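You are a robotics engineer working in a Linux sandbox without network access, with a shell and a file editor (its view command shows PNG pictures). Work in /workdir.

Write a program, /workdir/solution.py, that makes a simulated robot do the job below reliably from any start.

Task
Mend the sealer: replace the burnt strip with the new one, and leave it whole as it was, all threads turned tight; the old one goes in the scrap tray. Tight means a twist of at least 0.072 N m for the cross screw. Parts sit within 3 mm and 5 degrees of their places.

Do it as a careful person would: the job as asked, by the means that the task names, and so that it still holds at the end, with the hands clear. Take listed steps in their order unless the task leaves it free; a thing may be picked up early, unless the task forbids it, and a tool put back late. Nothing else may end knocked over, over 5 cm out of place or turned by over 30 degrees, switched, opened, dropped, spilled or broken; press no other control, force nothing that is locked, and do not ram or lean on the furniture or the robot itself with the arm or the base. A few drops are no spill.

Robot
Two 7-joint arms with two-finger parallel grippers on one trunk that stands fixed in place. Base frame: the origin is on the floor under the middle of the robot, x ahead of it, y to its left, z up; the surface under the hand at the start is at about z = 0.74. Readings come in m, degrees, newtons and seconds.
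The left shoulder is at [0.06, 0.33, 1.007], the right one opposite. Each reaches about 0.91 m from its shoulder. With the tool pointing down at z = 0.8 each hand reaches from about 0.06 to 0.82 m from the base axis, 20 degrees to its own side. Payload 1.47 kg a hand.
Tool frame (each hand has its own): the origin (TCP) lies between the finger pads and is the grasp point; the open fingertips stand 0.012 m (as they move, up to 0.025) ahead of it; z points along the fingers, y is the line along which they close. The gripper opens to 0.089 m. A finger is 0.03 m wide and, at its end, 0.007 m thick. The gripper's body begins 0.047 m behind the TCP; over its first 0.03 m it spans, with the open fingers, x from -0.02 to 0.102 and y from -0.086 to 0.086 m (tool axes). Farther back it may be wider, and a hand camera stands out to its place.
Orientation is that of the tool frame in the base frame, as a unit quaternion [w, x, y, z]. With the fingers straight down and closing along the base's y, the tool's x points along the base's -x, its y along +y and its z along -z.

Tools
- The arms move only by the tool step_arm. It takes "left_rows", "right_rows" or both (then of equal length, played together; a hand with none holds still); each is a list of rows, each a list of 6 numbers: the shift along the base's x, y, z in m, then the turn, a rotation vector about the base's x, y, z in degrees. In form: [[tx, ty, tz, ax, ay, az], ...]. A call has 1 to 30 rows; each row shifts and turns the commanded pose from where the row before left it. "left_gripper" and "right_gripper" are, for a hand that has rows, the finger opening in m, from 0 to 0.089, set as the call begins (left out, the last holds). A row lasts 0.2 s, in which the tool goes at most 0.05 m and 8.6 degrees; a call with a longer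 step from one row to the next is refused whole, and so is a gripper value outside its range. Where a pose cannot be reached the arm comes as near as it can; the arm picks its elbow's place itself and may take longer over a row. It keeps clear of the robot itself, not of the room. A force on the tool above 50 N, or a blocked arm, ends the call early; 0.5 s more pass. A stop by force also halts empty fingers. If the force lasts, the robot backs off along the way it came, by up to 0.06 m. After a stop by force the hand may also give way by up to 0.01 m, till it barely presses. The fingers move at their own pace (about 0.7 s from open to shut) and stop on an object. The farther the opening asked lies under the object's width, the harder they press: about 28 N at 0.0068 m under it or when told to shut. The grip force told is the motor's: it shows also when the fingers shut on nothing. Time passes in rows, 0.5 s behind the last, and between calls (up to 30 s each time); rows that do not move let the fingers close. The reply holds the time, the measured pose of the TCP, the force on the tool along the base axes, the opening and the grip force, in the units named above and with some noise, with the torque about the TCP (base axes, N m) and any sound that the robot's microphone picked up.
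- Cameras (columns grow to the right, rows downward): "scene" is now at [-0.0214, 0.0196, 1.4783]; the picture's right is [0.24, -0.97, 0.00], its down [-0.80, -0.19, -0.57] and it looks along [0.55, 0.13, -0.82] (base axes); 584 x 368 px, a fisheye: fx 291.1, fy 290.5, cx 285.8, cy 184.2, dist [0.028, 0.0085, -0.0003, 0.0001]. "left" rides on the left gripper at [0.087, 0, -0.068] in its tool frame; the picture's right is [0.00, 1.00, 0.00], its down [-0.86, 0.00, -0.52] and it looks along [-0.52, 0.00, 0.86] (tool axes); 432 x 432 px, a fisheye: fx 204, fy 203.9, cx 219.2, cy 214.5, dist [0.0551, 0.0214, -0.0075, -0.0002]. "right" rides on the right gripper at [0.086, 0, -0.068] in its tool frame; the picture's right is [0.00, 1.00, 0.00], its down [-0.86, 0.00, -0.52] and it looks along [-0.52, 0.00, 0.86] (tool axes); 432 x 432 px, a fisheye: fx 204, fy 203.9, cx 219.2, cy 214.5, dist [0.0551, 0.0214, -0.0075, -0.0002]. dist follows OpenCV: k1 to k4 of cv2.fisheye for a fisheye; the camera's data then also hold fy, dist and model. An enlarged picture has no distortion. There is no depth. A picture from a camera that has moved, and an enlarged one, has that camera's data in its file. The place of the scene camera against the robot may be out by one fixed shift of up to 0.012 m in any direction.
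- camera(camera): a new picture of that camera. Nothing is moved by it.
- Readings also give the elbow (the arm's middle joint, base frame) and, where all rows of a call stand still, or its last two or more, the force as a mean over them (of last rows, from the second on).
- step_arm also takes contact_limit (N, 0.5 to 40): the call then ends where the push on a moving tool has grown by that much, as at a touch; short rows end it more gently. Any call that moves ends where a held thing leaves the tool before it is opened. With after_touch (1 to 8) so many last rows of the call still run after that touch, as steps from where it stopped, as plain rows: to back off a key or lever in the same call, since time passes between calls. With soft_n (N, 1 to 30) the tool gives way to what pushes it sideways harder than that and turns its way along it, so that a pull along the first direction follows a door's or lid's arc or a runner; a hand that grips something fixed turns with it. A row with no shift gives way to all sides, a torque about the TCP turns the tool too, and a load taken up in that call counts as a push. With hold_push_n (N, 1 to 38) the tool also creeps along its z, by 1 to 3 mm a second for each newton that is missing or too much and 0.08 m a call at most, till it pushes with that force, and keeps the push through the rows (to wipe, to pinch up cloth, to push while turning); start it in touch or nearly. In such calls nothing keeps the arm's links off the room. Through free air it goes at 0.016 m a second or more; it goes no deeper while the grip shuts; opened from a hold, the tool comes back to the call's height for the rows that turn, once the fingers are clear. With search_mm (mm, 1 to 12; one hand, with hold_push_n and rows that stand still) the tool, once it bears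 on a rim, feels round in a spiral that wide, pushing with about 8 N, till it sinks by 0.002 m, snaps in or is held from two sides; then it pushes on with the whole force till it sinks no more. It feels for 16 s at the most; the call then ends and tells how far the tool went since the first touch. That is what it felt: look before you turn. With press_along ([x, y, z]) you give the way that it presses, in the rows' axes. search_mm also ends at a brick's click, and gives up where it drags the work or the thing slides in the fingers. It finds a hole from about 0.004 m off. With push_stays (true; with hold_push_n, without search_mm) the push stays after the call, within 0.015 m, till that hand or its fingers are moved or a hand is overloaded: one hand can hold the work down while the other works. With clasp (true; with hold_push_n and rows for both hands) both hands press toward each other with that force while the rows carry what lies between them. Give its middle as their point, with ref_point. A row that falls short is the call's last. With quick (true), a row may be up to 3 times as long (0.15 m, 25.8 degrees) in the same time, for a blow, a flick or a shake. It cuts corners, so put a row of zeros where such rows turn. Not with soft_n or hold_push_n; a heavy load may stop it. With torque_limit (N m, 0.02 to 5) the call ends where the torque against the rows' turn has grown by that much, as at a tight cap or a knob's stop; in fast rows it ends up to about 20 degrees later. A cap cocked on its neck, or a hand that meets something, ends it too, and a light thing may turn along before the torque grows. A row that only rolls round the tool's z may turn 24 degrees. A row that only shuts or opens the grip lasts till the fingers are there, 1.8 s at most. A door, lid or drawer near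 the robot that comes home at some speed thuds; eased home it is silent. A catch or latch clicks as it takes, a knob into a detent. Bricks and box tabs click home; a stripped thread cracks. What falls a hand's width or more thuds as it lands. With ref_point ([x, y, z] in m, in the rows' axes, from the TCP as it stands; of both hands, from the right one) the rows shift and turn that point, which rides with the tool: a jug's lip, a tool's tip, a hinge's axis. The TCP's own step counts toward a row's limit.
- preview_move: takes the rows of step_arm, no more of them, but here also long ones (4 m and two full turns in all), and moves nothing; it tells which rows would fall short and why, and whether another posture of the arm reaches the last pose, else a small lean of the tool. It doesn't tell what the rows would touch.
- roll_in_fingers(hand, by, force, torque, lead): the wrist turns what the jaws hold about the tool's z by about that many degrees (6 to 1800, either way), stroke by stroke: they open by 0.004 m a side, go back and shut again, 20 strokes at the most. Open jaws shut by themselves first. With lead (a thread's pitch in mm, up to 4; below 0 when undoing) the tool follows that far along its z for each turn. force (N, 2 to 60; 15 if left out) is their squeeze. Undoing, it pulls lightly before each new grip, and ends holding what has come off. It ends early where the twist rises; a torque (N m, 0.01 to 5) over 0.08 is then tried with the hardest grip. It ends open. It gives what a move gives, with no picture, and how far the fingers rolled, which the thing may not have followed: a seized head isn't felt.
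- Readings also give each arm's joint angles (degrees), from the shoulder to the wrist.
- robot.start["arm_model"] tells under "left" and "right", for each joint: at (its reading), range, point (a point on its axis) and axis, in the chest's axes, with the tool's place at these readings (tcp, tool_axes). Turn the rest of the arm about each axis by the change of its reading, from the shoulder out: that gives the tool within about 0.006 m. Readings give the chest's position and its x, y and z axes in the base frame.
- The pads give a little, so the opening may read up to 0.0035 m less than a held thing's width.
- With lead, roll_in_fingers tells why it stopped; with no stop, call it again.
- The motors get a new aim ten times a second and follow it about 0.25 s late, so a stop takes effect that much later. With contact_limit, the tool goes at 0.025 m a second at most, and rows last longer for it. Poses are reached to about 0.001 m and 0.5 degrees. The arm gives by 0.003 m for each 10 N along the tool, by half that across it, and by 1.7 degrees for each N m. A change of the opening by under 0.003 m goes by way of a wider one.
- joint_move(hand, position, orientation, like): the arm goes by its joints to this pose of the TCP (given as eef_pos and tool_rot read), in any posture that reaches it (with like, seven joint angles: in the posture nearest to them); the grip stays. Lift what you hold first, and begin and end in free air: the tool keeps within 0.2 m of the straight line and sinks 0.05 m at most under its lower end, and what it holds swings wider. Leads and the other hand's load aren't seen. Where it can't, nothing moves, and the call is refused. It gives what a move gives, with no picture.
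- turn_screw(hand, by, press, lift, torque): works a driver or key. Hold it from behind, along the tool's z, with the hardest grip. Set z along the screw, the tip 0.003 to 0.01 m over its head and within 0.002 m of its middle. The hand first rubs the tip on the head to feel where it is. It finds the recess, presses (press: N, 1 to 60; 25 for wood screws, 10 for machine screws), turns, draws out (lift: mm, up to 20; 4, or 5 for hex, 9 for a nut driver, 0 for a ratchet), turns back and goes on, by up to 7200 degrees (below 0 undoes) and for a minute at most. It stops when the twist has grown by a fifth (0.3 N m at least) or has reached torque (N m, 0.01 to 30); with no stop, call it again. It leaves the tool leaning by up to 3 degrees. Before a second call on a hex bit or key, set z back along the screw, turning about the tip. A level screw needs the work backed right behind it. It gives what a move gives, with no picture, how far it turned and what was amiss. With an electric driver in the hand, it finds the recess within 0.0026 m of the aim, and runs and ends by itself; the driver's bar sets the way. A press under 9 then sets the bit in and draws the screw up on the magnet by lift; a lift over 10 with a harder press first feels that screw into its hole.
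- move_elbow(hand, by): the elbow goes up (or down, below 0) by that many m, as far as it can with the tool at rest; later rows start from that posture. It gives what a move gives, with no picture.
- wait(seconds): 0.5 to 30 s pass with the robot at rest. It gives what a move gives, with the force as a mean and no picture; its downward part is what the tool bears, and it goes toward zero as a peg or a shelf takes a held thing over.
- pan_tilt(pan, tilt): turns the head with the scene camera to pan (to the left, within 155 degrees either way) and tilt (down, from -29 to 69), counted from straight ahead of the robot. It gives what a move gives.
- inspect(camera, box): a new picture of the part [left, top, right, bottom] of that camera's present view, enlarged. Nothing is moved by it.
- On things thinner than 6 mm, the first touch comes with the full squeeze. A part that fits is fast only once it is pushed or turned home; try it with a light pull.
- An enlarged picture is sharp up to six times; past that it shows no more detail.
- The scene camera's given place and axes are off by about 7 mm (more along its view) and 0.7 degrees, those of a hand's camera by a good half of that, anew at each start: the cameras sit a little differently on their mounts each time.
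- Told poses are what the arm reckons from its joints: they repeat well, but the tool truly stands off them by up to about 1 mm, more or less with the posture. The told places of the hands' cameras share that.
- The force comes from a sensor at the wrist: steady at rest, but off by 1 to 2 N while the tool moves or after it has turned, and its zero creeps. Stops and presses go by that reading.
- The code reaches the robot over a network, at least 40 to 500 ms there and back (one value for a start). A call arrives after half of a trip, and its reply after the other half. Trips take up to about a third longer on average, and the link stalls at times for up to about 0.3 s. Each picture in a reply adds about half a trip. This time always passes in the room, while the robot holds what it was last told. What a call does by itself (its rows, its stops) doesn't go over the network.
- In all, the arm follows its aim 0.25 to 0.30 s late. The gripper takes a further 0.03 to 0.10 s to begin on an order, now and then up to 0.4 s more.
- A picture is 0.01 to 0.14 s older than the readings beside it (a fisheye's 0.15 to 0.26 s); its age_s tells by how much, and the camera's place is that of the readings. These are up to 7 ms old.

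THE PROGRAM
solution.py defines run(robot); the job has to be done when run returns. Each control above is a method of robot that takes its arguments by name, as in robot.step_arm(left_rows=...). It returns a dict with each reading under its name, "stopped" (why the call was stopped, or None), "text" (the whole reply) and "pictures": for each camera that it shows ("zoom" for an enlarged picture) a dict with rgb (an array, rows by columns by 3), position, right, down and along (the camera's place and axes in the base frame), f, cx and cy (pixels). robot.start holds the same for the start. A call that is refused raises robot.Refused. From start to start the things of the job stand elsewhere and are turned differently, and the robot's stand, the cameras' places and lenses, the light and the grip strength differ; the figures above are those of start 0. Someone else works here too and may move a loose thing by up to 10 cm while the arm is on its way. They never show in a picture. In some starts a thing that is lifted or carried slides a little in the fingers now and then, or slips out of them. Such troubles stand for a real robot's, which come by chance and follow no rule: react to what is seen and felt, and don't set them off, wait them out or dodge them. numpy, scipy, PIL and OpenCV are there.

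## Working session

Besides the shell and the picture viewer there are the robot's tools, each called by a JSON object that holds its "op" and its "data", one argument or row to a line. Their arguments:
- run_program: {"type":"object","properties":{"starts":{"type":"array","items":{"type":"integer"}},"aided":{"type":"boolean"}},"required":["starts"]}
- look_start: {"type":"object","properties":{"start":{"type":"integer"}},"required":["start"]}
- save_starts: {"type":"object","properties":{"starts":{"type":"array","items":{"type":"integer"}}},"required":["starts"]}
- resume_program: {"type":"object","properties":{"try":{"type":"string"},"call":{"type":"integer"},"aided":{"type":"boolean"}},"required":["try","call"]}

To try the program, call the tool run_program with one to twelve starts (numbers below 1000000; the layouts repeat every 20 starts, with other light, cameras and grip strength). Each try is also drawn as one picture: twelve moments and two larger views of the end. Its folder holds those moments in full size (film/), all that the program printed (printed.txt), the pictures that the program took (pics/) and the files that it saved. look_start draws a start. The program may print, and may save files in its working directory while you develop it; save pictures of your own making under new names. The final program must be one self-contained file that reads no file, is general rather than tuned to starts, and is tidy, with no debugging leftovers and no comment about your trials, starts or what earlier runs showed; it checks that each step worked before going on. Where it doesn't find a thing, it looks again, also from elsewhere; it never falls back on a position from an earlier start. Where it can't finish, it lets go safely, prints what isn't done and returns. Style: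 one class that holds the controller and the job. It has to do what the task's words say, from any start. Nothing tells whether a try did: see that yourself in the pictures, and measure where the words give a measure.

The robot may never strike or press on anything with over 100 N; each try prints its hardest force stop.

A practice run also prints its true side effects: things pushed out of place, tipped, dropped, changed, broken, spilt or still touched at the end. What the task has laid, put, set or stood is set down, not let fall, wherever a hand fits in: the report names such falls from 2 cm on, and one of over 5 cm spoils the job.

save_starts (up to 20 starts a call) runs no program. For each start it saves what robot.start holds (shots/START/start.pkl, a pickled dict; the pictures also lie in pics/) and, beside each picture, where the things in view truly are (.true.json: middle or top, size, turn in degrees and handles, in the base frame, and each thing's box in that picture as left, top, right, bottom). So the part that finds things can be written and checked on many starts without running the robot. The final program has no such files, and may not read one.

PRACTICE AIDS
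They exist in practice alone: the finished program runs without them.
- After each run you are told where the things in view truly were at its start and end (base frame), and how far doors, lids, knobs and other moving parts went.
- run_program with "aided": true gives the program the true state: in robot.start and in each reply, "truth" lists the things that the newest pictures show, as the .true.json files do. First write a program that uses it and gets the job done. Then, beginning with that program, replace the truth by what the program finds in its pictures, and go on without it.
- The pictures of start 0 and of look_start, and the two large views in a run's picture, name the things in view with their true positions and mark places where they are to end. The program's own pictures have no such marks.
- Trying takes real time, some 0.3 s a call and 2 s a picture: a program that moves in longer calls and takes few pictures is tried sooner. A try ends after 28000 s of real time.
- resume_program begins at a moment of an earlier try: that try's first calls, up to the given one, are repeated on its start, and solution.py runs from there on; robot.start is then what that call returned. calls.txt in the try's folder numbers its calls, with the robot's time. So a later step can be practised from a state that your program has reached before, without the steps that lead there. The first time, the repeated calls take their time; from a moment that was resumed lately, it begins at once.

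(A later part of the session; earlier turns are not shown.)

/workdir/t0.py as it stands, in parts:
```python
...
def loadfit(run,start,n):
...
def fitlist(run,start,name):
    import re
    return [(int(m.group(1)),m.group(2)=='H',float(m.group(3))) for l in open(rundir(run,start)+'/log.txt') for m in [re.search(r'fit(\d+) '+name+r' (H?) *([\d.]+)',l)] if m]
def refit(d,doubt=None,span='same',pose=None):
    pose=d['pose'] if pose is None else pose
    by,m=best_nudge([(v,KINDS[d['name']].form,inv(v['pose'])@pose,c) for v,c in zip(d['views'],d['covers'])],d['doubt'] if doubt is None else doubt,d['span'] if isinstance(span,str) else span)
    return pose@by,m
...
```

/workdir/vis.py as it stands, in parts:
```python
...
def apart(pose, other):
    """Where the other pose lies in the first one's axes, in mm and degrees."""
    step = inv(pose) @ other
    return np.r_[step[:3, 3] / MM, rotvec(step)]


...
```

```bash
cd /workdir && cat lg.py hs.py t0.py fm.py; for s in 100 101 110 115; do echo == $s; ./hs.py 031 $s | cut -c1-220; done
```

```text
#!/usr/bin/env python3
# lg.py RUN START [pattern] [from] [to] : view log
import sys,glob,re
f=glob.glob(f'/workdir/runs/{int(sys.argv[1]):03d}_start{sys.argv[2]}*/log.txt')[0]
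pat=sys.argv[3] if len(sys.argv)>3 else ''
a=int(sys.argv[4]) if len(sys.argv)>4 else 0; b=int(sys.argv[5]) if len(sys.argv)>5 else 10**9
for l in open(f):
    m=re.match(r'\s*(\d+) ',l); n=int(m.group(1)) if m else a
    if a<=n<=b and re.search(pat,l): print(re.sub(r'(?<=\d)\.(?=[ \]])','',re.sub(r'\[ ','[',re.sub(r' +',' ',l.strip()))).replace('-0 ','0 ').replace(' ]',']')[:260])
#!/usr/bin/env python3
# hs.py RUN START : screw heights and turns
import sys,glob,re
f=glob.glob(f'/workdir/runs/{int(sys.argv[1]):03d}_start{sys.argv[2]}*/log.txt')[0]
L=[re.sub(r'\[ ','[',re.sub(r' +',' ',l.strip())) for l in open(f)]
for i,l in enumerate(L):
    if 'STEP' in l and ('screw' in l): print(l)
    if 'TROUBLE' in l: print(l)
    if 'HEIGHT' in l:
        t=[re.sub(r'.*screw |yaw |\. ',' ',x) for x in L[i+1:i+3] if 'truth' in x]
        d=[x for x in L[max(0,i-12):i] if 'driver H' in x][-1:]
        b=[x for x in L[max(0,i-4):i] if ' body ' in x][-1:]
        print(' ',l.split()[0],'H',l.split()[5],'|',*t,'| drv',*[re.search(r'H ([\d.]+) moved (\[.*?\])',x).expand(r'\1 \2') for x in d],'| body',*[re.search(r'at \[(\S+ \S+)',x).group(1) for x in b])
    if ' turn_ ' in l:
        m=re.search(r'(\[.*?\]) (\[.*?\]) F (\[.*?\]) w (\S+) \[.*?\] (.*)',l); p=re.search(r'\[.*?\]',L[i-1]).group(0)
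        print('     ',p,'->',m.group(1),m.group(2),'w',m.group(4),m.group(5).replace('turned: ','').replace('stopped: ','')[:90])
import sys,time,pickle
from types import SimpleNamespace
from functools import partial
exec(open('/workdir/vis.py').read()+open('/workdir/parts.py').read())
src=open('/workdir/devjob.py').read(); exec(src[src.index('def overlay'):src.index('class DevJob')])
np.set_printoptions(precision=2,suppress=True,linewidth=200)
import glob
import json,os
_IDX={}
def rundir(run,start): return glob.glob(f'/workdir/runs/{run:03d}_start{start}')[0] if glob.glob(f'/workdir/runs/{run:03d}_start{start}') else glob.glob(f'/workdir/runs/{run:03d}_start{start}*')[0]
def _key(l): return tuple(np.round(np.r_[l['position'],l['along'],l['f'],l['cx'],l.get('age_s',0)],4))
def loadpic(png):
    p=json.load(open(png[:-4]+'.json')); p['rgb']=cv2.imread(png)[:,:,::-1].copy(); return p
def loadfit(run,start,n):
    R=rundir(run,start)
    if R not in _IDX:
        fs=sorted(glob.glob(R+'/pics/*.json')); _IDX[R]=(fs,np.array([_key(json.load(open(f))) for f in fs]))
    d=pickle.load(open(f'{R}/fits/{n}.pkl','rb')); fs,K=_IDX[R]
    for v in d['views']:
        f=fs[np.abs((K-_key(v['lens']))*(1e3,1e3,1e3,1e3,1e3,1e3,.1,.1,100)).sum(1).argmin()]; v['file']=f[:-5]+'.png'
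        v['image']=make_view(loadpic(v['file']))['image']
    d['covers']=[[(f,inv(v['pose'])@p,.0003) for f,p in v['hands']]+[(KINDS[k].form,inv(v['pose'])@p,-.0003) for k,p in d['things'].items() if k in KINDS] for v in d['views']]
    return d
def fitlist(run,start,name):
    import re
    return [(int(m.group(1)),m.group(2)=='H',float(m.group(3))) for l in open(rundir(run,start)+'/log.txt') for m in [re.search(r'fit(\d+) '+name+r' (H?) *([\d.]+)',l)] if m]
def refit(d,doubt=None,span='same',pose=None):
    pose=d['pose'] if pose is None else pose
    by,m=best_nudge([(v,KINDS[d['name']].form,inv(v['pose'])@pose,c) for v,c in zip(d['views'],d['covers'])],d['doubt'] if doubt is None else doubt,d['span'] if isinstance(span,str) else span)
    return pose@by,m
def show(items,out='/tmp/o.png',cols=4):
    a=[overlay(v,KINDS[d['name']].form,inv(v['pose'])@p,c) for d,p in items for v,c in zip(d['views'],d['covers'])]
    a=[i for i,n in a if n>2]; c=min(cols,len(a)); a+=[a[0]*0]*(-len(a)%c)
    cv2.imwrite(out,np.vstack([np.hstack(a[k:k+c]) for k in range(0,len(a),c)]))
def big(v,form,seen,covers,size=520,at=None,mm=50):
    W=v['image'].shape[0]; o=np.zeros(2); w=W
    if at is not None:
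        p=apply(seen,np.multiply(at,MM)); c=project(v,p); w=v['lens']['f']*mm*MM/np.linalg.norm(p); o=c-w/2
    k=size/w
    im=cv2.warpAffine(np.ascontiguousarray(v['image'][:,:,::-1]).astype(np.uint8),np.array([[k,0,-o[0]*k],[0,k,-o[1]*k]]),(size,size),flags=cv2.INTER_CUBIC)
    pts,px,n,sc,sl=expected_edges(v,form,seen,covers)
    if len(pts):
        off,cl=find_edges(v,px,n,np.maximum(np.maximum(0.4,3*sl)*sc,1.9))
        for u,f,c,s in zip(px,off,cl,sc*sl):
            cv2.circle(im,tuple(int(round(x*4)) for x in (u-o)*k),5,(0,255,0) if c>.3 and abs(f)<2*np.hypot(.4,s) else (255,0,255),-1,cv2.LINE_AA,2)
    return im
def closeups(items,at,mm,cols=3,size=500):
    ims=[]
    for d in items:
        form=KINDS[d['name']].form; pose=refit(d,span=None,pose=d['result'])[0]
        def merit(vc):
            p=apply(inv(vc[0]['pose'])@pose,np.multiply(at,MM)); return vc[0]['lens']['f']/np.linalg.norm(p)*inside(vc[0],project(vc[0],p))*(p[2]>0)
        v,c=max(zip(d['views'],d['covers']),key=merit); ims.append(big(v,form,inv(v['pose'])@pose,c,size,at,mm))
    c=min(cols,len(ims)); ims+=[ims[0]*0]*(-len(ims)%c)
    cv2.imwrite('/tmp/o.png',np.vstack([np.hstack(ims[k:k+c]) for k in range(0,len(ims),c)]))

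def callpics(run,start):
    R=rundir(run,start); fs=sorted((f for f in glob.glob(R+'/pics/*.png') if not os.path.basename(f).startswith('000')),key=lambda f:int(os.path.basename(f).split('_')[0]))
    cs=[int(l.split()[0]) for l in open(R+'/calls.txt') if l.split()[-1] in ('camera','inspect')]
    return dict(zip(cs[::-1],fs[::-1]))
#!/usr/bin/env python3
# fm.py RUN START fit... : stack fit overlays -> /tmp/o.png
import sys,glob,cv2,numpy as np
d=glob.glob(f'/workdir/runs/{int(sys.argv[1]):03d}_start{sys.argv[2]}*/')[0]
a=[]
for i in sys.argv[3:]:
    im=cv2.imread(f'{d}fits/{i}.jpg'); cv2.putText(im,i,(3,16),0,.6,(0,0,255),2)
    a+=[im[:,k:k+400] for k in range(0,im.shape[1],400)]
c=min(4,len(a)); a+=[a[0]*0]*(-len(a)%c)
cv2.imwrite('/tmp/o.png',np.vstack([np.hstack(a[k:k+c]) for k in range(0,len(a),c)]))
== 100
84 125 TROUBLE the arm slipped out of the fingers
221 321 STEP 5 take out the right screw real 345
  262 H 0.5 |  [-1 -119 -1.]  -90.0 tilt 0 z [-9 7.] | drv 0.76 [-1.41 1.8 -1.83 0.23 0.04 -1.36] | body 402.78 30.8
      [405.2 -85.3 1003.5] -> [410.2 -81.1 994.2] [1. 0.8 -118.9] w 29.2 -918.0 | it comes no further out
  276 H 0.6 |  [-1 -119 -1.]  -89.0 tilt 0 z [-9 7.] | drv 0.83 [-1.21 -0.48 -1.61 -0.62 0.05 1.13] | body 402.84 30.94
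      [404.1 -90.4 1003.8] -> [401.6 -84.7 992.7] [1.5 0.8 -105.7] w 29.2 -453.0
  290 H 1.2 |  [-1 -119 -0.]  0.0 tilt 0 z [-8 8.] | drv 0.81 [-1.26 -2.14 -1.62 -0.44 0.04 0.29] | body 403.09 30.9
      [403.3 -92.7 1002.8] -> [403. -85. 989.5] [1.5 1.2 -111.1] w 29.2 -121.0
  304 H 1.9 |  [-1 -119 -0.]  171.0 tilt 0 z [-8 8.] | drv 0.80 [-0.46 -0.36 -0.24 -0.36 0.03 -0.13] | body 403.39 30.9
      [404.5 -94.5 1002.9] -> [402.6 -85.3 991.7] [3.3 1.8 -121.6] w 29.2 -909.0
  318 H 2.7 |  [-1 -119 2.]  -17.0 tilt 0 z [-6 10.] | drv 0.76 [0.15 -1.09 0. -1.2 0.04 0.95] | body 403.35 30.78
      [403.4 -97.8 1002.3] -> [401.4 -86.2 991.1] [4.5 3. -114.1] w 29.2 -755.0
  332 H 2.9 |  [-2 -119 4.]  74.0 tilt 0 z [-4 12.] | drv 0.82 [-0.51 -0.45 -0.88 -1.21 0.03 0.65] | body 403.51 31.08
      [405.1 -102.9 1002.1] -> [403.2 -85.9 990.9] [5.2 3.5 -114.1] w 29.2 -626.0 | it comes no further out
  347 H 6.2 |  [-1 -119 4.]  -20.0 tilt 0 z [-4 12.] | drv 0.77 [0.12 -0.96 0.33 -0.89 0.03 0.65] | body 403.39 30.79
      [404.6 -105.7 1003.7] -> [405. -90.3 985.4] [-7.2 2. 153.1] w 29.6 0.0 | the twist has grown
  391 H 5.1 |  [-1 -119 4.]  -25.0 tilt 0 z [-4 12.] | drv 0.78 [2.04 -6.91 2.85 -0.28 -0.05 2.07] | body 403.41 30.76
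421 987 STEP 6 take out the left screw real 1331
  497 H -0.0 |  [-1 117 -1.]  -90.0 tilt 0 z [-9 7.] | drv 0.85 [-3.22 1.83 -5. -1.2 -0.01 0.29] | body 403.42 30.83
      [403. 139.9 1002.3] -> [399.1 149.9 997. ] [1.3 2.2 -61.1] w 32.8 -483.0
555 1262 TROUBLE the driver slipped out of the fingers
  604 H 1.3 |  [-1 117 -0.]  162.0 tilt 0 z [-8 8.] | drv 0.94 [-0.24 0.46 -0.67 0.08 -0.03 -0.47] | body 403.46 30.81
      [403.9 150.8 1003.1] -> [401.4 158.6 997.5] [-1.2 -0.4 -73.5] w 29.2 -404.0 | it comes no further out
  618 H 1.5 |  [-1 117 -0.]  -138.0 tilt 0 z [-8 8.] | drv 0.77 [-0.72 1.93 -1.44 0.87 -0.04 -0.76] | body 403.37 30.76
      [404.4 152.7 1005.3] -> [401.6 148. 996. ] [-0.6 0.2 -72.6] w 29.2 -686.0 | the bit has found no recess
  632 H 3.4 |  [-1 117 3.]  101.0 tilt 0 z [-5 11.] | drv 0.78 [-1.35 -2.09 -1.87 -0.13 -0.04 0.14] | body 403.47 30.83
      [403.9 151. 1005.5] -> [400.6 149.8 993.1] [0.1 0.1 -85.8] w 29.2 -688.0
  646 H 4.6 |  [-1 117 4.]  84.0 tilt 0 z [-4 12.] | drv 0.80 [0.27 -0.63 0.33 -0.98 -0.04 0.58] | body 403.43 30.84
      [403.9 147. 1006. ] -> [403.2 149.1 992.1] [0.9 0.4 -127.8] w 30.4 -63.0 | the twist has grown
  660 H 4.9 |  [-2 117 4.]  124.0 tilt 0 z [-4 12.] | drv 0.79 [0.05 -0.3 0.01 -0.41 -0.06 0.75] | body 403.6 30.87
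856 1824 STEP 11 set the left screw in real 2670
887 1868 STEP 12 set the right screw in real 2750
906 1897 TROUBLE something is in the way of the right screw
932 1940 STEP 13 tighten the left screw real 2941
  943 H 4.7 |  [-2 117 4.]  121.0 tilt 0 z [-4 12.]  [-2 -119 4.]  -26.0 tilt 0 z [-4 12.] | drv 0.82 [0.22 -0.51 0.61 -0.04 -0.05 -0.17] | body 403.54 31.03
      [402.4 146.5 1005.2] -> [406. 151.1 981.4] [1.1 0.6 -155.6] w 29.2 0.0 | the bit has found no recess
  957 H 4.8 |  [-1 117 4.]  123.0 tilt 0 z [-4 12.]  [-1 -119 4.]  -26.0 tilt 0 z [-4 12.] | drv 0.79 [-0.55 -0.64 -0.53 0.59 -0.04 -0.18] | body 403.45 31.
      [402.7 147.6 1004.6] -> [409.5 150.4 981.3] [0.8 0.5 -157.5] w 29.2 0.0 | the bit has found no recess
  971 H 4.9 |  [-2 117 4.]  124.0 tilt 0 z [-4 12.]  [-2 -119 4.]  -26.0 tilt 0 z [-4 12.] | drv 0.79 [0.23 -0.52 0.07 -0.15 -0.04 0.25] | body 403.65 30.81
      [402.8 147.4 1003.9] -> [407.4 149.4 981.2] [1. 0.5 -155.3] w 29.2 0.0 | the bit has found no recess
  985 H 3.8 |  [-2 117 4.]  124.0 tilt 0 z [-4 12.]  [-2 -119 4.]  -26.0 tilt 0 z [-4 12.] | drv 0.91 [3.55 -9.76 5.5 -1.98 -0.05 1.3 ] | body 403.58 30.7
      [403.2 146.7 992.8] -> [403.3 167.8 975. ] [-1.8 -1. 124.6] w 29.2 43.0 | the bit has left its recess
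1016 2281 TROUBLE the left hand missed the driver
  1108 H 4.5 |  [-1 117 4.]  124.0 tilt 0 z [-4 12.]  [-1 -119 4.]  -26.0 tilt 0 z [-4 12.] | drv 0.96 [0.97 -0.63 -1.5 -0.29 0.05 1.14] | body 403.35 30.64
      [406.1 148.9 1007.5] -> [397.9 149.1 996.1] [-0.6 -0. -34.1] w 31.6 626.0 | the bit has found no recess
  1122 H 3.1 |  [-1 117 2.]  -58.0 tilt 0 z [-6 10.]  [-1 -119 4.]  -26.0 tilt 0 z [-4 12.] | drv 0.62 [0.18 0.07 -0.31 1.98 0.01 -0.09] | body 403.44 30.57
      [403.2 145.1 1005.9] -> [398.8 149.3 983.6] [0.1 1.2 -34.4] w 31.2 898.0
  1136 H 1.0 |  [-1 117 -0.]  124.0 tilt 0 z [-8 8.]  [-1 -119 4.]  -26.0 tilt 0 z [-4 12.] | drv 0.74 [0.16 -0.56 -0.43 1.03 0.01 0.69] | body 403.3 30.75
      [403.9 142.9 1002.8] -> [403. 141.4 978.6] [0.4 1.2 -47.5] w 31.2 0.0 | the bit has found no recess
  1150 H 0.8 |  [-1 117 -0.]  126.0 tilt 0 z [-8 8.]  [-1 -119 4.]  -26.0 tilt 0 z [-4 12.] | drv 0.83 [-0.17 -0.89 0.32 -0.17 0.01 -0.13] | body 403.43 30.84
      [403.5 142.4 1002.4] -> [401. 148.1 975. ] [0.7 -0.3 -162.2] w 31.2 322.0 | the twist has grown
  1164 H -0.2 |  [-1 117 -1.]  106.0 tilt 0 z [-9 7.]  [-1 -119 4.]  -26.0 tilt 0 z [-4 12.] | drv 0.82 [0.16 -0.65 -0.27 0.14 0.01 -0.1 ] | body 403.44 30.74
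1164 2717 STEP 14 tighten the right screw real 4273
  1174 H 5.0 |  [-1 -119 4.]  -26.0 tilt 0 z [-4 12.] | drv 0.83 [0.2 -0.31 -0.22 0.03 0.01 0.07] | body 403.33 30.98
      [402.3 -92.6 1005.7] -> [401.2 -87. 983.4] [0.2 0.2 -2.9] w 31.2 815.0
  1188 H 3.7 |  [-1 -119 2.]  -94.0 tilt 0 z [-6 10.] | drv 0.81 [0.17 -0.37 -0.22 0.07 0. 0.09] | body 403.16 30.53
      [403.4 -92.7 1003.4] -> [398.2 -85.6 977.5] [0.1 0.1 39.4] w 31.2 156.0 | the bit has left its recess
  1202 H 3.1 |  [-1 -119 1.]  45.0 tilt 0 z [-7 9.] | drv 0.80 [-0.02 -0.08 0.07 0.14 -0. 0.26] | body 402.82 30.67
      [404.1 -92.6 1002.7] -> [406.6 -94.5 975.8] [0.3 0.2 -155.4] w 31.2 0.0 | the bit has found no recess
  1216 H 3.1 |  [-1 -119 2.]  78.0 tilt 0 z [-6 10.] | drv 0.79 [0.09 0.03 -0.01 -0.12 0. -0.01] | body 403.12 30.71
      [403.6 -93.7 1002.8] -> [403.5 -94.7 974.6] [0.5 -0.2 -155.8] w 31.2 0.0 | the bit has found no recess
  1230 H 2.8 |  [-1 -119 2.]  83.0 tilt 0 z [-6 10.] | drv 0.82 [-0.17 -0.1 0.18 0.17 0. 0.06] | body 403.46 30.58
      [403.9 -93.3 1002.5] -> [406.7 -96.5 974.1] [0.3 -0. -155.6] w 31.2 0.0 | the bit has found no recess
  1244 H 2.7 |  [-1 -119 2.]  92.0 tilt 0 z [-6 10.] | drv 0.84 [-0.04 0.09 0.03 0.02 0. -0.01] | body 403.28 30.62
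      [404.9 -93.8 1002.4] -> [407.6 -95.8 973.8] [0.6 -0. -155.6] w 31.2 0.0 | the bit has found no recess
  1258 H 2.9 |  [-1 -118 2.]  94.0 tilt 0 z [-6 10.] | drv 0.82 [0.19 0.12 -0.37 -0.28 0.01 -0.18] | body 403.33 30.37
      [403. -92.9 1002.7] -> [393.4 -85.6 978.3] [-0. 0.6 -14.2] w 31.2 121.0 | the bit has found no recess
1268 3244 TROUBLE the driver slipped out of the fingers
1429 3543 TROUBLE the driver could not be gripped
1600 3864 TROUBLE the driver could not be gripped
== 101
195 249 STEP 5 take out the right screw real 293
  236 H -0.1 |  [0 -117 -1.]  -90.0 tilt 0 z [-9 7.] | drv 0.94 [0.52 1.03 -0.28 -0.56 0.05 0.31] | body 401.58 79.38
      [402.2 -38. 1003.1] -> [401.6 -36.3 999. ] [-0. -0. -98.9] w 29.1 -473.0
  250 H -2.5 |  [-0 -118 -0.]  97.0 tilt 0 z [-8 8.] | drv 0.81 [-0.61 1.64 1.15 0.08 0.06 -0.3 ] | body 402.37 79.92
      [401.4 -38.7 1002.3] -> [401.7 -35.3 1000.7] [0.7 0.5 -99.1] w 29.1 -473.0
  264 H 2.5 |  [-1 -117 2.]  7.0 tilt 0 z [-6 10.] | drv 0.79 [-0.24 0.61 0.39 0.95 0.05 0.54] | body 402.53 79.33
      [401.4 -43. 1007.6] -> [401.7 -34.9 1001.9] [1.4 1.2 -99.3] w 29.1 -473.0
  278 H 0.6 |  [-0 -118 3.]  -84.0 tilt 0 z [-5 11.] | drv 0.83 [-0.05 0.12 -0.15 0.74 0.05 0.43] | body 402.13 79.72
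      [400.6 -43.1 1005.2] -> [400.9 -35.2 1002.9] [3. 1.7 -103.5] w 29.1 -746.0 | it comes no further out
  292 H 3.3 |  [-1 -117 4.]  82.0 tilt 0 z [-4 12.] | drv 0.85 [-0.03 -0.03 -0.01 1.22 0.06 0.79] | body 402.69 79.32
      [402.7 -48. 1009.6] -> [400.5 -35.3 1002.2] [3.2 2.8 -89.2] w 29.1 -484.0
  306 H 2.0 |  [-0 -118 4.]  -79.0 tilt 0 z [-4 12.] | drv 0.85 [-0.01 -0.15 0.13 0.75 0.06 0.52] | body 402.04 79.5
      [401.4 -50.2 1007.5] -> [400.3 -34.1 1002.7] [3.8 3.4 -89.1] w 29.1 -483.0 | it comes no further out
  352 H 5.9 |  [0 -117 4.]  -176.0 tilt 0 z [-4 12.] | drv 0.73 [1.38 -1.45 -1.97 -0. 0.01 -0.39] | body 401.82 79.27
      [400.1 -38.7 1006.7] -> [401.7 -37.5 999.3] [0. 0.4 93.2] w 33.5 -299.0
  432 H 5.2 |  [0 -117 4.]  -133.0 tilt 0 z [-4 12.] | drv 0.78 [-0.51 0.91 -0.94 0.54 0.02 -1.12] | body 401.77 78.88
465 1024 STEP 6 take out the left screw real 1500
  475 H 0.1 |  [0 119 -1.]  -90.0 tilt 0 z [-9 7.] | drv 0.81 [-0.18 0.19 -0.03 0.2 0.03 0.11] | body 401.91 79.08
      [403. 198.9 1003.8] -> [402. 199.6 1000.4] [-0.5 0.8 -50.9] w 32.0 -491.0
  489 H 1.6 |  [-0 119 -0.]  -136.0 tilt 0 z [-8 8.] | drv 0.80 [-0.11 0.07 -0.33 -0.17 0.02 0.47] | body 402.21 79.06
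      [403.2 197.4 1006. ] -> [401.3 198.4 1001.8] [0.1 0.6 -60.5] w 32.0 -483.0
  503 H 3.0 |  [-0 119 2.]  123.0 tilt 0 z [-6 10.] | drv 0.76 [-0.14 0.03 -0.1 -0.12 0.01 0.19] | body 402.16 79.32
      [401.7 196.8 1006.6] -> [399.8 198.4 1002.5] [-0.1 0.7 3.8] w 31.7 -181.0
  517 H 3.5 |  [0 119 3.]  -177.0 tilt 0 z [-5 11.] | drv 0.76 [0.07 -0.09 0.13 -0.4 0.03 0.15] | body 401.86 79.
      [401.4 196.6 1007. ] -> [400. 197.9 1003.1] [0.5 1.2 -50.6] w 31.7 -493.0
  531 H 5.1 |  [-0 119 4.]  130.0 tilt 0 z [-4 12.] | drv 0.76 [-0.06 -0.35 0.27 -0.14 0.01 0.15] | body 402.28 79.11
      [401.5 196.3 1008. ] -> [400.1 198.2 999. ] [1.3 0.6 -93.8] w 31.7 -451.0 | it comes no further out
  545 H 5.4 |  [-0 119 4.]  2.0 tilt 0 z [-4 12.] | drv 0.77 [0.01 0.13 -0.36 -0.01 0.01 0.14] | body 402.16 78.94
      [402.7 194.4 1008.5] -> [401.5 198.4 998.8] [-1.5 1. 114.9] w 31.7 -298.0
  559 H 3.8 |  [-0 119 4.]  113.0 tilt 0 z [-4 12.] | drv 0.77 [0.06 -0.05 0.53 -0.17 0.02 0.08] | body 402.4 78.89
739 1647 TROUBLE the new strip stopped 1.8 mm short of its place
758 1667 TROUBLE the new strip stopped 1.7 mm short of its place
777 1682 TROUBLE the new strip stopped 1.8 mm short of its place
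== 110
193 292 STEP 5 take out the right screw real 326
  234 H 0.1 |  [-0 -117 -1.]  -90.0 tilt 0 z [-9 7.] | drv 0.76 [-1.72 2.07 -2.15 0.55 0.06 -0.36] | body 402.11 28.96
      [400.7 -87.1 1005.9] -> [400.3 -84.3 1001.7] [-0.1 -0.4 -91.6] w 29.2 -473.0
  248 H 1.2 |  [0 -117 -0.]  103.0 tilt 0 z [-8 8.] | drv 0.80 [-0.67 1.23 -0.98 -1.12 0.07 0.28] | body 401.76 28.77
      [401.5 -91.3 1008.7] -> [398.8 -85.6 1002.5] [0.8 0.5 -91.5] w 29.2 -453.0
  262 H 2.7 |  [0 -117 2.]  13.0 tilt 0 z [-6 10.] | drv 0.82 [-0.16 0.19 -0.2 -0.78 0.08 0.28] | body 401.96 28.85
      [402.2 -93.5 1010. ] -> [398.9 -85.5 1003.9] [1. 1. -91.] w 29.2 -453.0
  276 H 3.8 |  [0 -117 3.]  -79.0 tilt 0 z [-5 11.] | drv 0.82 [-0.09 0.13 -0.24 -0.48 0.08 0.28] | body 401.78 28.88
      [403.2 -93.2 1011.7] -> [400.3 -85.7 1005.2] [1.5 1.7 -92.4] w 29.2 -473.0
  290 H 5.6 |  [0 -117 4.]  -171.0 tilt 0 z [-4 12.] | drv 0.82 [-0.3 0.15 -0.42 -0.28 0.08 0.2 ] | body 401.82 28.94
      [401.9 -94.7 1013.7] -> [400.6 -87.8 1000.6] [-1.1 2.2 41.4] w 29.2 -247.0
  304 H 5.8 |  [-0 -117 4.]  -125.0 tilt 0 z [-4 12.] | drv 0.85 [-0.13 0.09 -0.26 -0.41 0.08 0.25] | body 402.05 29.18
      [402.4 -96.2 1012.4] -> [401.2 -86.4 1000.5] [-2.3 2.2 93.1] w 29.2 -299.0 | it comes no further out
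  318 H 5.0 |  [0 -117 4.]  -114.0 tilt 0 z [-4 12.] | drv 0.80 [0.08 -0.31 0.23 0.16 0.07 0.04] | body 401.83 28.9
348 836 STEP 6 take out the left screw real 1189
  358 H -0.1 |  [1 119 -1.]  -90.0 tilt 0 z [-9 7.] | drv 0.84 [0.06 0.06 0.08 0. 0.08 0.01] | body 401.46 28.55
      [402.1 139.4 1008. ] -> [397.7 146.9 1001.3] [0.2 2.6 -10.8] w 29.2 -533.0
  372 H 1.5 |  [0 120 -0.]  -174.0 tilt 0 z [-8 8.] | drv 0.87 [-0.26 -0.01 -0.51 -0.93 0.08 0.35] | body 401.91 28.39
      [402. 135.5 1008.7] -> [399.3 147.1 1002.4] [0.2 4. -10.8] w 29.2 -533.0
  386 H 2.9 |  [0 120 2.]  -175.0 tilt 0 z [-6 10.] | drv 0.85 [-0.14 -0.08 -0.21 -0.92 0.08 0.52] | body 401.65 28.4
      [401.2 132.2 1009.7] -> [398.4 147.7 1004.2] [0.2 4.6 -10.3] w 29.2 -533.0
  430 H 5.7 |  [0 120 4.]  -175.0 tilt 0 z [-4 12.] | drv 0.90 [0.47 -5.12 -1.19 0.63 -0.04 0.07] | body 401.92 28.16
      [401.9 146.2 1003.6] -> [398.5 149.3 999.6] [-0.1 -0.5 -60.3] w 34.0 -483.0
  511 H 4.5 |  [0 118 4.]  105.0 tilt 0 z [-4 12.] | drv 0.76 [-2.56 1.85 -3.53 0.09 0.05 -0.42] | body 401.78 28.77
      [401.1 148.8 1009.8] -> [399.7 149.1 1003.9] [0.1 0.2 -56.1] w 29.2 -251.0
  525 H 5.8 |  [0 119 4.]  -136.0 tilt 0 z [-4 12.] | drv 0.78 [-0.62 1.27 -0.8 -0.16 0.07 -0. ] | body 401.64 28.54
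670 1645 TROUBLE the right arm fell short of its aim
689 1670 TROUBLE the new strip stopped 2.3 mm short of its place
708 1695 TROUBLE the new strip stopped 2.4 mm short of its place
== 115
195 251 STEP 5 take out the right screw real 291
  237 H -2.0 |  [-0 -120 0.]  -90.0 tilt 0 z [-8 8.] | drv 0.79 [-0.82 1.33 -0.84 -0.12 0.06 -0.86] | body 502.44 -18.31
      [503.5 -135.9 1000.6] -> [500.4 -137.1 998.9] [-0. 0.7 -73.7] w 29.2 -998.0
  251 H 2.3 |  [0 -119 2.]  120.0 tilt 0 z [-6 10.] | drv 0.81 [-0.48 1.16 -1.09 0.15 0.05 -0.15] | body 501.79 -18.78
      [502.9 -136.1 1005.8] -> [501.1 -136.6 994. ] [0.4 0.5 -70. ] w 29.2 -191.0 | the bit has found no recess
  265 H 3.1 |  [0 -119 3.]  -147.0 tilt 0 z [-5 11.] | drv 0.78 [-2.16 -1.64 -2.78 0.6 0.03 -0.09] | body 501.57 -19.04
      [502.5 -140. 1005.4] -> [501.4 -137. 990.9] [1.7 0.3 -169. ] w 29.2 -909.0
  279 H 5.9 |  [1 -119 5.]  20.0 tilt 0 z [-3 13.] | drv 0.72 [-0.04 -1.17 0.03 -0.47 0.03 0.04] | body 501.17 -18.83
      [503.6 -140.6 1006.3] -> [501.6 -137.8 989.8] [-1.4 0.7 99.8] w 29.5 0.0 | the twist has grown
  293 H 5.5 |  [0 -119 5.]  10.0 tilt 0 z [-3 13.] | drv 0.79 [0.44 -1.64 0.23 -0.15 0.03 0.28] | body 501.64 -18.82
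296 557 TROUBLE the driver slipped out of the fingers
328 601 TROUBLE the right screw stopped 6.5 mm short of its place
345 632 TROUBLE the right screw stopped 5.7 mm short of its place
```

```bash
cd /workdir && ./lg.py 031 110 '' 640 672 | cut -c1-200; echo; ./lg.py 031 110 'turn_ ' | cut -c1-150; ./lg.py 031 100 'turn_ ' | cut -c1-150 | head -8;  ./lg.py 031 110 '' 319 336 | cut -c1-170
```

```text
640 1600 step_ r 12 [247.9 31.4 789.2] [0.3 -0.1 -90] F [-0.2, 0.1, -0.1] w 31.9
643 1600 fit140 new strip 0.79 moved [0.39 -0.11 0 0 0 0.05] at [-154.33 3.25 -62 0 0 -0.22]
644 1602 step_ r 1 [247.8 31.4 789.4] [0.3 -0.1 -90] F [-0.1, -0.1, -0.1] w 31.9
645 1604 step_ r 7 [247.8 31.7 778.6] [-0.1 0.3 -90] F [0.3, 0.2, 0.2] w 31.9
648 1604 fit141 new strip 0.83 moved [-0.04 0 0 0 0 -0.01] at [-154.36 3.24 -62 0 0 -0.24]
649 1606 step_ r 1 [247.9 31.8 778.8] [-0.1 0.3 -90] F [0.1, -0.1, 0.1] w 31.9
650 1607 step_ r 1 [247.9 31.8 778.8] [-0.1 0.3 -90.3] F [0.2, -0.1, 0.1] w 16.0
651 1609 step_ r 5 [247.8 32.1 797.3] [0 0.3 -90.3] F [0.2, 0.1, -0.5] w 16.0
652 1610 step_ r 3 [247.7 32.1 827] [0 0.3 -90.3] F [-0.2, 0.5, -0.3] w 16.0
653 1612 step_ r 6 [401.5 27.7 885.1] [0.3 -0.1 -90.2] F [-0.2, 0.2, -0.8] w 16.0
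657 1612 fit142 new strip H 0.79 moved [-0.05 -0.08 1.55 0.22 -0.09 0.22] at [-0.61 -0.33 45.93 0.25 -0.45 -0.02]
657 1612 fit143 body 0.73 moved [0.4 2.06 0 0 0 -0.26] at [402.04 30.6 814.46 0 0 -0.26]
658 1617 step_ r 1 [402.3 31.1 884.3] [0 0.1 -90.6] F [0.3, 0.0, -0.6] w 16.0
659 1619 step_ r 9 [402.1 30.7 849.2] [0 0 -90.6] F [0.2, 0.0, -0.5] w 16.0
663 1619 fit144 new strip H 0.75 moved [0.03 -0.2 0.53 0.31 -0.06 0] at [-0.27 -0.05 10.41 0.46 -0.19 -0.2]
663 1619 fit145 body 0.87 moved [0.36 0.04 0 0 0 0.09] at [402.4 30.64 814.46 0 0 -0.17]
664 1622 step_ r 1 [402.2 30.9 848.9] [-0.4 -0.4 -90.2] F [0.2, 0.1, -0.4] w 16.0
665 1625 step_ r 11 [402.5 30.9 841.6] [-0.3 -0.3 -90.2] F [0.0, 0.0, 0.1] w 16.0 stopped in row 8 (right hand): TOUCH;
666 1642 step_ r 1 [402.8 30.2 840.7] [-0.6 -1.1 -89.6] F [-2.0, 3.0, 5.5] w 16.0 the right tool went since the first touch: [-0.0003, -0.0008, -0.0003]
669 1642 fit146 new strip H 0.76 moved [-0.04 0.22 0.55 1.43 0 -0.31] at [-0.12 -0.71 2.35 0.73 -0.55 0.5]
670 1645 step_ r 2 [402.6 29.7 842.1] [-0.8 -1.4 -89.5] F [1.9, 6.1, -4.5] w 16.0
670 1645 TROUBLE the right arm fell short of its aim
671 1647 step_ r 5 [403.3 27.7 861.9] [-1 -1.5 -88.5] F [0.0, -0.1, -0.4] w 16.0
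672 1648 step_ r 5 [402.8 30.3 884.4] [-1.4 -1.1 -89] F [-0.4, 0.2, -0.6] w 16.0

237 426 turn_ l 0 [400.3 -84.3 1001.7] [-0.1 -0.4 -91.6] F [-0.1, 0.1, -1.1] w 29.2 [69, 12, -20, 97, 5, 71, 136] turned: -473.0
251 496 turn_ l 0 [398.8 -85.6 1002.5] [0.8 0.5 -91.5] F [-0.3, 0.3, -1.0] w 29.2 [68, 13, -19, 96, 4, 72, 137] turned: -453.0
265 568 turn_ l 0 [398.9 -85.5 1003.9] [1 1 -91] F [-0.1, 0.4, -0.9] w 29.2 [66, 13, -16, 95, 3, 73, 138] turned: -453.0
279 639 turn_ l 0 [400.3 -85.7 1005.2] [1.5 1.7 -92.4] F [-0.1, -0.1, -0.7] w 29.2 [61, 13, -11, 94, 1, 74, 137] turned: -473.0
293 708 turn_ l 0 [400.6 -87.8 1000.6] [-1.1 2.2 41.4] F [0.2, -0.9, -0.8] w 29.2 [44, 12, 6, 96, 1, 71, -89] turned: -247.0
307 776 turn_ l 0 [401.2 -86.4 1000.5] [-2.3 2.2 93.1] F [0.4, -1.1, -0.9] w 29.2 [44, 10, 6, 100, 1, 68, -37] turned: -299.0 | stopped: it comes no f
361 916 turn_ l 0 [397.7 146.9 1001.3] [0.2 2.6 -10.8] F [-0.3, 0.2, -1.0] w 29.2 [-39, -32, 56, 126, 26, 78, 174] turned: -533.0
375 991 turn_ l 0 [399.3 147.1 1002.4] [0.2 4 -10.8] F [-0.3, 0.2, -1.1] w 29.2 [-41, -30, 57, 124, 26, 79, 174] turned: -533.0
389 1067 turn_ l 0 [398.4 147.7 1004.2] [0.2 4.6 -10.3] F [-0.4, -0.1, -0.8] w 29.2 [-43, -31, 58, 123, 26, 80, 174] turned: -533.0
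433 1208 turn_ l 0 [398.5 149.3 999.6] [-0.1 -0.5 -60.3] F [-0.2, 0.0, -0.9] w 34.0 [-3, -20, 27, 130, 10, 68, 139] turned: -483.0
514 1423 turn_ l 0 [399.7 149.1 1003.9] [0.1 0.2 -56.1] F [-0.2, 0.3, -1.2] w 29.2 [32, -17, -4, 128, -1, 69, 153] turned: -251.0
265 460 turn_ l 0 [410.2 -81.1 994.2] [1 0.8 -118.9] F [-0.9, -0.1, -0.7] w 29.2 [176, -26, -114, 95, -25, 76, 128] turned: -918.0 | stopped: it comes
279 528 turn_ l 0 [401.6 -84.7 992.7] [1.5 0.8 -105.7] F [-0.5, 0.1, -0.7] w 29.2 [176, -27, -112, 96, -26, 76, 143] turned: -453.0
293 605 turn_ l 0 [403 -85 989.5] [1.5 1.2 -111.1] F [-0.9, -0.5, -0.4] w 29.2 [176, -28, -112, 95, -28, 77, 138] turned: -121.0
307 682 turn_ l 0 [402.6 -85.3 991.7] [3.3 1.8 -121.6] F [-1.2, 0.3, -0.5] w 29.2 [176, -29, -110, 95, -30, 78, 130] turned: -909.0
321 762 turn_ l 0 [401.4 -86.2 991.1] [4.5 3 -114.1] F [0.0, 0.1, -0.4] w 29.2 [176, -32, -108, 93, -34, 82, 139] turned: -755.0
335 828 turn_ l 0 [403.2 -85.9 990.9] [5.2 3.5 -114.1] F [-0.8, -0.6, -0.3] w 29.2 [176, -35, -105, 92, -38, 84, 141] turned: -626.0 | stopped: it com
350 865 turn_ l 0 [405 -90.3 985.4] [-7.2 2 153.1] F [-1.4, -0.8, 0.5] w 29.6 [83, 11, -34, 103, 5, 62, 21] turned: 0.0 | stopped: the twist has grown
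500 1178 turn_ l 0 [399.1 149.9 997] [1.3 2.2 -61.1] F [1.1, 0.6, -1.0] w 32.8 [16, -16, 12, 128, 2, 70, 145] turned: -483.0
319 791 step_ l 2 [401.3 -96.9 1052.5] [0.3 -0.1 89.9] F [-0.2, -0.1, -0.9] w 29.2
320 795 step_ l 16 [342.1 378.1 1052.5] [0.1 0.1 89.9] F [0.1, -0.4, -0.9] w 29.2 [33, -45, -29, 135, -20, 87, -77]
321 798 step_ l 13 [342.9 377.9 993] [0.1 0 90] F [-0.3, 0.0, -1.0] w 29.2
322 802 step_ r 15 [401.8 -94 901.2] [-0.4 0.1 -90.1] F [-0.2, 0.2, -0.3] w 57.5 [126, -50, -78, 130, -52, 73, -16]
323 804 step_ r 1 [402.2 -94 902.2] [-0.1 0.3 -90.1] F [-0.1, 0.1, 0.0] w 14.7
324 804 fit76 right screw 0.85 moved [-1.39 2.79 0 0 0 0.05] at [-1.39 -115.21 8 0 0 0.05]
325 807 step_ r 12 [400.6 -91.4 856.6] [0.3 -0.3 -90.2] F [0.1, 0.1, 0.1] w 14.7
326 807 fit77 right screw 0.94 moved [-0.25 0.16 0 0 0 -0.04] at [-1.63 -115.05 8 0 0 0.01]
327 809 step_ r 1 [400.5 -91.5 856.1] [0.3 -0.1 -90.2] F [0.0, 0.1, 0.1] w 14.7
328 811 step_ r 7 [400.4 -92 847] [0.3 -0.1 -90.2] F [0.1, 0.1, -0.1] w 14.7
329 811 fit78 right screw 0.90 moved [-0.35 0.03 0 0 0 -0.02] at [-1.99 -115.03 8 0 0 -0.01]
330 812 step_ r 1 [400.5 -91.7 847] [-0.1 0.1 -90.1] F [0.2, -0.1, 0.2] w 14.7
331 813 step_ r 1 [400.4 -91.6 847] [-0.1 0.3 -90.1] F [0.1, 0.0, -0.1] w 8.8
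332 815 step_ r 5 [399.8 -91.9 865.4] [-0.1 0.3 -90.1] F [0.0, -0.2, 0.0] w 8.8
333 816 step_ r 2 [400 -92.1 884] [-0.1 0.3 -90.2] F [-0.1, 0.0, 0.3] w 8.8
334 818 step_ r 6 [340.8 -233.7 884.2] [0.1 0.3 -90] F [-0.3, 0.2, 0.0] w 8.8
335 821 step_ r 9 [341.1 -233.3 844.2] [0 0.3 -90.1] F [-0.1, -0.1, 0.2] w 8.8
```

```bash
cd /workdir && cat > /tmp/zb.py <<'EOF'
exec(open('/workdir/t0.py').read())
for st in (100,101,110,115):
    os.system(f"./lg.py 031 {st} CAL")
    for name in ('new strip','cover','burnt strip','arm','body'):
        out=[]
        L=fitlist(31,st,name)
        if name=='body': L=L[16:][-14:]
        for n,h,m in L[:14]:
            if m<0.6: continue
            d=loadfit(31,st,n)
            p,mm=refit(d,doubt=(4,4,4,0.5,0.5,3),span=None,pose=d['result'])
            hand=min(d['tool'],key=lambda k:np.linalg.norm(d['tool'][k][:3,3]-d['views'][0]['pose'][:3,3]))
            ref=d['pose']
            out.append(f"{hand[0]}{'H' if h else ''}@{(d['tool'][hand][2,3]-p[2,3])*1000:.0f}:{apart(ref,p)[2]:+.1f}")
        print(st,name,' '.join(out))
EOF
python3 /tmp/zb.py
```

```text
31 47 CAL left 0.79 [0.9 -0.28 -1.88 0.46 -0.26 0] [403.11 30.52 813.52 0 0 0.05]
145 206 CAL right 0.82 [-1.24 -1.11 2.81 0.27 0.29 -0.28] [401.35 30.06 814 0 0 0.22]
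30 42 CAL left 0.77 [-0.64 -0.97 5.68 -0.03 -0.21 -0.37] [402.34 78.91 813.96 0 0 0.13]
118 154 CAL right 0.73 [3.2 -1.8 2.74 0.01 0.15 0.1] [401.54 80.81 814 0 0 0.01]
29 50 CAL left 0.78 [1.06 -1.97 4.65 0.22 -0.33 -0.09] [402.23 28.82 813.83 0 0 -0.08]
117 179 CAL right 0.76 [1.22 -0.17 9.91 -0.23 0.24 0.25] [401.95 31.22 814.46 0 0 -0.15]
30 43 CAL left 0.76 [-1.12 2.17 -6.53 -0.35 0.16 -0.11] [502.74 -19.43 813.94 0 0 0.27]
118 154 CAL right 0.86 [1.39 3.41 -0.77 -0.11 0.35 -0.14] [503.12 -21.21 812.92 0 0 -0.14]
100 new strip l@239:+0.8 l@239:+1.2 l@230:+1.5 l@230:+1.3 l@81:+1.6 l@35:+1.8 l@25:+1.9 lH@26:+0.6 lH@25:+0.6 l@80:+1.6 r@82:+0.6 r@37:+0.9 r@26:+0.7 rH@25:+1.4
100 cover r@86:+0.5 r@40:+0.7 r@27:+0.6 rH@27:+0.1 rH@27:+0.0 r@81:-0.0 r@84:-0.0 r@39:-0.1 r@27:-0.3 rH@26:+0.6 rH@26:+0.3 rH@26:+0.0 r@81:+0.6
100 burnt strip r@82:+0.6 r@37:+0.6 r@27:+0.4 rH@27:+0.7 rH@27:-0.6 r@81:+0.4
100 arm l@132:+0.5 l@86:+0.9 l@48:+1.6 l@180:-1.2 l@178:-0.1 l@132:+0.4 l@86:+0.9 l@48:+1.5 lH@50:-0.6 lH@48:+0.9 l@105:-0.9
100 body l@216:-1.1 l@206:-1.5 l@219:-1.2 l@219:-1.1 l@218:-1.4 l@214:-1.2 l@214:-1.2 l@217:-0.9 l@217:-1.1 l@215:-0.2 l@214:-0.6 l@215:-1.4 l@214:-0.6 l@215:-1.9
101 new strip l@231:-0.1 l@231:-0.0 l@83:+0.9 l@37:+1.0 l@26:+0.9 lH@27:-0.2 lH@26:+0.8 l@82:+0.5 r@83:+1.0 r@36:+0.7 r@26:+1.4 rH@26:+1.0
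101 cover r@86:+0.7 r@27:+0.0 rH@26:+0.5 rH@27:-0.1 r@80:+1.7
101 burnt strip r@82:+0.5 r@36:+1.0 r@26:+1.0 rH@27:+0.3 rH@26:+0.0 r@82:+0.8
101 arm l@132:-0.7 l@86:+0.2 l@48:+0.4 lH@49:-0.2 lH@51:-2.9 l@104:-1.3
101 body l@218:-0.1 l@215:-1.2 l@214:+0.0 l@216:-0.2 l@219:-1.5 l@217:+0.0 l@220:-0.6 l@219:-0.1 r@71:+1.9 r@35:+0.4 r@71:-0.4 r@35:+0.7 r@69:+2.0 r@35:+0.9
110 new strip l@239:+1.2 l@231:+0.8 l@231:+1.1 l@82:+1.2 l@36:+1.3 l@26:+1.1 lH@26:+0.5 lH@26:+0.3 l@81:+0.8 r@81:+0.9 r@36:+1.1 r@25:+1.3 rH@25:+1.6
110 cover r@85:+0.6 r@40:+0.6 r@26:+1.2 rH@26:+0.5 rH@26:+0.1 r@81:+0.4
110 burnt strip r@82:+0.8 r@36:+1.1 r@26:+1.3 rH@26:+0.8 rH@26:-0.2 r@81:+0.6
110 arm l@131:+0.2 l@85:+0.7 l@48:+1.2 lH@48:+0.6 lH@48:-0.3 l@103:-1.2
110 body l@224:-1.2 l@223:-1.6 l@219:-0.5 l@217:-0.3 l@219:-0.9 l@212:-0.6 l@222:-1.4 l@223:-1.4 r@70:+0.5 r@34:+1.1 r@69:+0.4 r@34:+0.9 r@68:+0.3 r@33:+0.9
115 new strip l@240:-0.5 l@239:+0.4 l@232:-0.4 l@232:+0.2 l@83:+0.7 l@37:+0.5 l@27:+0.7 lH@27:+0.5 lH@26:+0.7 l@81:+1.6
115 cover 
115 burnt strip 
115 arm l@132:-0.1 l@85:+0.2 l@48:+0.9 lH@49:-0.3 lH@48:+0.4 l@104:-1.1
115 body l@216:-1.6 l@212:+0.4 l@216:+0.4 l@215:+0.5 l@217:-0.5
```

```bash
cd /workdir && ./lg.py 031 115 '' 314 346 | cut -c1-190 | grep -v 'step_ l'; echo; ./lg.py 031 110 '' 335 348 | cut -c1-190
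```

```text
314 581 step_ r 1 [443.5 -287.3 840.5] [1 1 -90.3] F [0.0, 0.3, -0.2] w 8.8
315 584 step_ r 9 [443.5 -287.4 805.2] [1 1 -90.2] F [-0.2, 0.0, 0.0] w 8.8
317 584 fit75 right screw H 0.99 moved [-0.13 0.81 0.92 -0.41 -0.27 0] at [-57.52 -261.54 -29.82 -0.17 -0.49 -0.33]
317 584 fit76 right holder 0.93 moved [0.07 -0.35 0 0 0 -0.51] at [-58.81 -262.61 -46 0 0 -0.54]
318 585 step_ r 1 [443.7 -288.6 804.5] [0.6 1.4 -90.2] F [0.0, 0.1, 0.3] w 8.8
320 585 fit77 right screw H 0.99 moved [0.01 0.22 0.38 -0.01 -0.14 0] at [-57.83 -262.32 -30.14 -0.18 -0.13 -0.34]
320 585 fit78 right holder 0.78 moved [-0.27 -0.16 0 0 0 -0.94] at [-59.07 -262.77 -46 0 0 -1.48]
321 586 step_ r 1 [442.7 -289 804.5] [0.8 1.5 -91.5] F [-0.2, -0.1, -0.3] w 8.8
323 586 fit79 right screw H 0.99 moved [0.07 -0.11 -0.07 0.13 0 0] at [-58.42 -262.91 -30.26 0.14 -0.14 -1.59]
323 586 fit80 right holder 0.61 moved [0.08 -0.43 0 0 0 -3.76] at [-59 -263.2 -46 0 0 -5.24]
324 588 step_ r 3 [442.7 -289.1 804.5] [0.8 1.4 -95.1] F [-0.1, -0.1, 0.1] w 8.8
325 591 step_ r 16 [442.6 -288.7 793.2] [0.8 1.4 -95.1] F [-0.1, -0.2, 0.5] w 8.8 [99, -48, -94, 141, -61, 55, -36] stopped in row 11 (right hand): TOUCH;
326 600 step_ r 1 [441.4 -290.8 793.2] [1.7 1.7 -94.1] F [0.1, -1.6, 0.4] w 8.8 the right tool went since the first touch: [-0.0015, -0.0019, -0.0001] | stopped in row 1 (right hand): it san
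327 600 fit81 right screw H 1.00 moved [-0.04 2.42 2.16 13.47 -0.05 -0.01] at [-59.09 -261.7 -39.5 14.2 -1.1 -4.17]
328 601 step_ r 3 [441.1 -290.4 802.3] [1.8 1.8 -94] F [-0.1, -0.2, 0.2] w 8.8
328 601 TROUBLE the right screw stopped 6.5 mm short of its place
329 603 step_ r 5 [441.7 -289.8 821] [1.8 1.8 -94.1] F [0.0, 0.4, -0.1] w 8.8
330 604 step_ r 1 [441.6 -290 830.6] [1.8 1.8 -94.1] F [-0.1, 0.3, -0.2] w 8.8
331 605 step_ r 3 [443.4 -286.9 839.5] [-9.9 -9.3 -89.6] F [0.3, 0.2, 0.0] w 8.8
333 605 fit82 right screw H 0.91 moved [-0.01 -2.1 -1.52 -1.36 -0.43 0.01] at [-57.92 -264.79 3.61 -1.43 -0.7 -0.09]
333 605 fit83 right holder 0.89 moved [0.29 1.32 0 0 0 0.11] at [-58.71 -261.88 -46 0 0 0.11]
334 606 step_ r 1 [444.1 -283.2 840.7] [-9.3 -7.4 -89.6] F [0.2, 0.5, 0.2] w 8.8
335 608 step_ r 9 [443.8 -283.4 805.8] [-9.3 -7.5 -89.7] F [-0.1, -0.3, 0.0] w 8.8
337 608 fit84 right screw H 0.96 moved [0.02 -0.21 -0.2 -1.17 -0.18 0] at [-58.17 -261.39 -30.31 -1.06 -0.13 -0.01]
337 608 fit85 right holder 0.96 moved [-0.27 -0.48 0 0 0 0.26] at [-58.99 -262.36 -46 0 0 0.37]
338 610 step_ r 1 [443.7 -284.1 805.9] [-8.4 -6.5 -89.4] F [-0.2, -0.1, 0.1] w 8.8
340 610 fit86 right screw H 0.96 moved [-0.04 -0.24 -0.16 -0.28 -0.05 0] at [-57.75 -261.95 -30.29 -0.11 -0.22 0.25]
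340 610 fit87 right holder 0.94 moved [0.32 0.32 0 0 0 -0.13] at [-58.67 -262.04 -46 0 0 0.24]
341 611 step_ r 1 [443.8 -284.3 805.9] [-8.4 -6.5 -89.4] F [-0.2, -0.3, 0.0] w 8.8
342 614 step_ r 16 [443.5 -284.4 795.1] [-8 -6.1 -89.4] F [-0.2, -0.1, 0.4] w 8.8 [108, -41, -96, 139, -61, 60, -36] stopped in row 12 (right hand): TOUCH;
343 631 step_ r 1 [441.3 -284.9 795.2] [-6.9 -6.7 -89.7] F [-2.4, -2.3, 13.3] w 8.8 the right tool went since the first touch: [-0.0023, -0.0006, -0.0001]
344 631 fit88 right screw H 0.98 moved [0.04 0.56 0.57 0.05 0.06 0] at [-59.97 -261.74 -40.28 0.67 -1.26 0.13]
345 632 step_ r 3 [441.4 -284.9 799.8] [-6.9 -6.6 -88.9] F [3.4, 1.6, -1.1] w 8.8
345 632 TROUBLE the right screw stopped 5.7 mm short of its place
345 632 END real 879

335 821 step_ r 9 [341.1 -233.3 844.2] [0 0.3 -90.1] F [-0.1, -0.1, 0.2] w 8.8
337 821 fit79 right screw H 1.00 moved [-0.09 -0.9 -1.04 -1.05 0.13 0] at [-60.64 -257.58 4.43 -0.93 0.21 -0.02]
337 821 fit80 right holder 0.93 moved [-0.34 0.09 0 0 0 0.22] at [-60.9 -256.78 -46 0 0 0.22]
338 823 step_ r 1 [341 -232.6 845.3] [1.3 0.6 -90.2] F [-0.3, 0.0, -0.2] w 8.8
339 825 step_ r 9 [340.9 -232.9 810.4] [1.1 0.8 -90.2] F [-0.1, 0.1, 0.0] w 8.8
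341 825 fit81 right screw H 0.97 moved [-0.06 -0.39 -0.28 0.1 0.07 0] at [-60.62 -256.74 -29.66 0.17 -0.21 -0.05]
341 825 fit82 right holder 0.88 moved [-0.03 0.17 0 0 0 0.06] at [-60.93 -256.61 -46 0 0 0.28]
342 827 step_ r 1 [341.1 -232.8 810.6] [1.1 0.8 -90.2] F [0.0, 0.1, 0.2] w 8.8
343 831 step_ r 16 [340.7 -232.6 793.8] [1.1 0.8 -89.7] F [-0.1, -0.3, 0.4] w 8.8 [93, -63, -83, 158, -72, 67, -22] stopped in row 16 (right hand): TOUCH;
344 831 fit83 right screw H 0.95 moved [0.06 1.22 1.27 -0.05 0.04 0] at [-61.06 -255.6 -45.2 0.13 -0.17 0.45]
345 833 step_ r 1 [340.7 -232.6 793.8] [1.1 0.8 -89.7] F [0.0, 0.0, 0.0] w 14.7
346 835 step_ r 8 [340.9 -232.6 823.6] [1.3 0.6 -89.6] F [0.0, 0.1, 0.0] w 14.7
347 836 step_ r 1 [340.5 -233.8 848.4] [1.3 0.6 -89.6] F [0.2, 0.0, 0.0] w 14.7
348 836 fit84 right screw 0.74 moved [0.01 0.66 0 0 0 -0.02] at [-60.93 -255.95 -46 0 0 0.26]
348 836 RELEASED right screw [0.01 0.66 0 0 0 -0.02]
348 836 truth cross screw [-60 -258 -50] yaw -113.0 tilt 0 z [-58 -42]
348 836 STEP 6 take out the left screw real 1189
```

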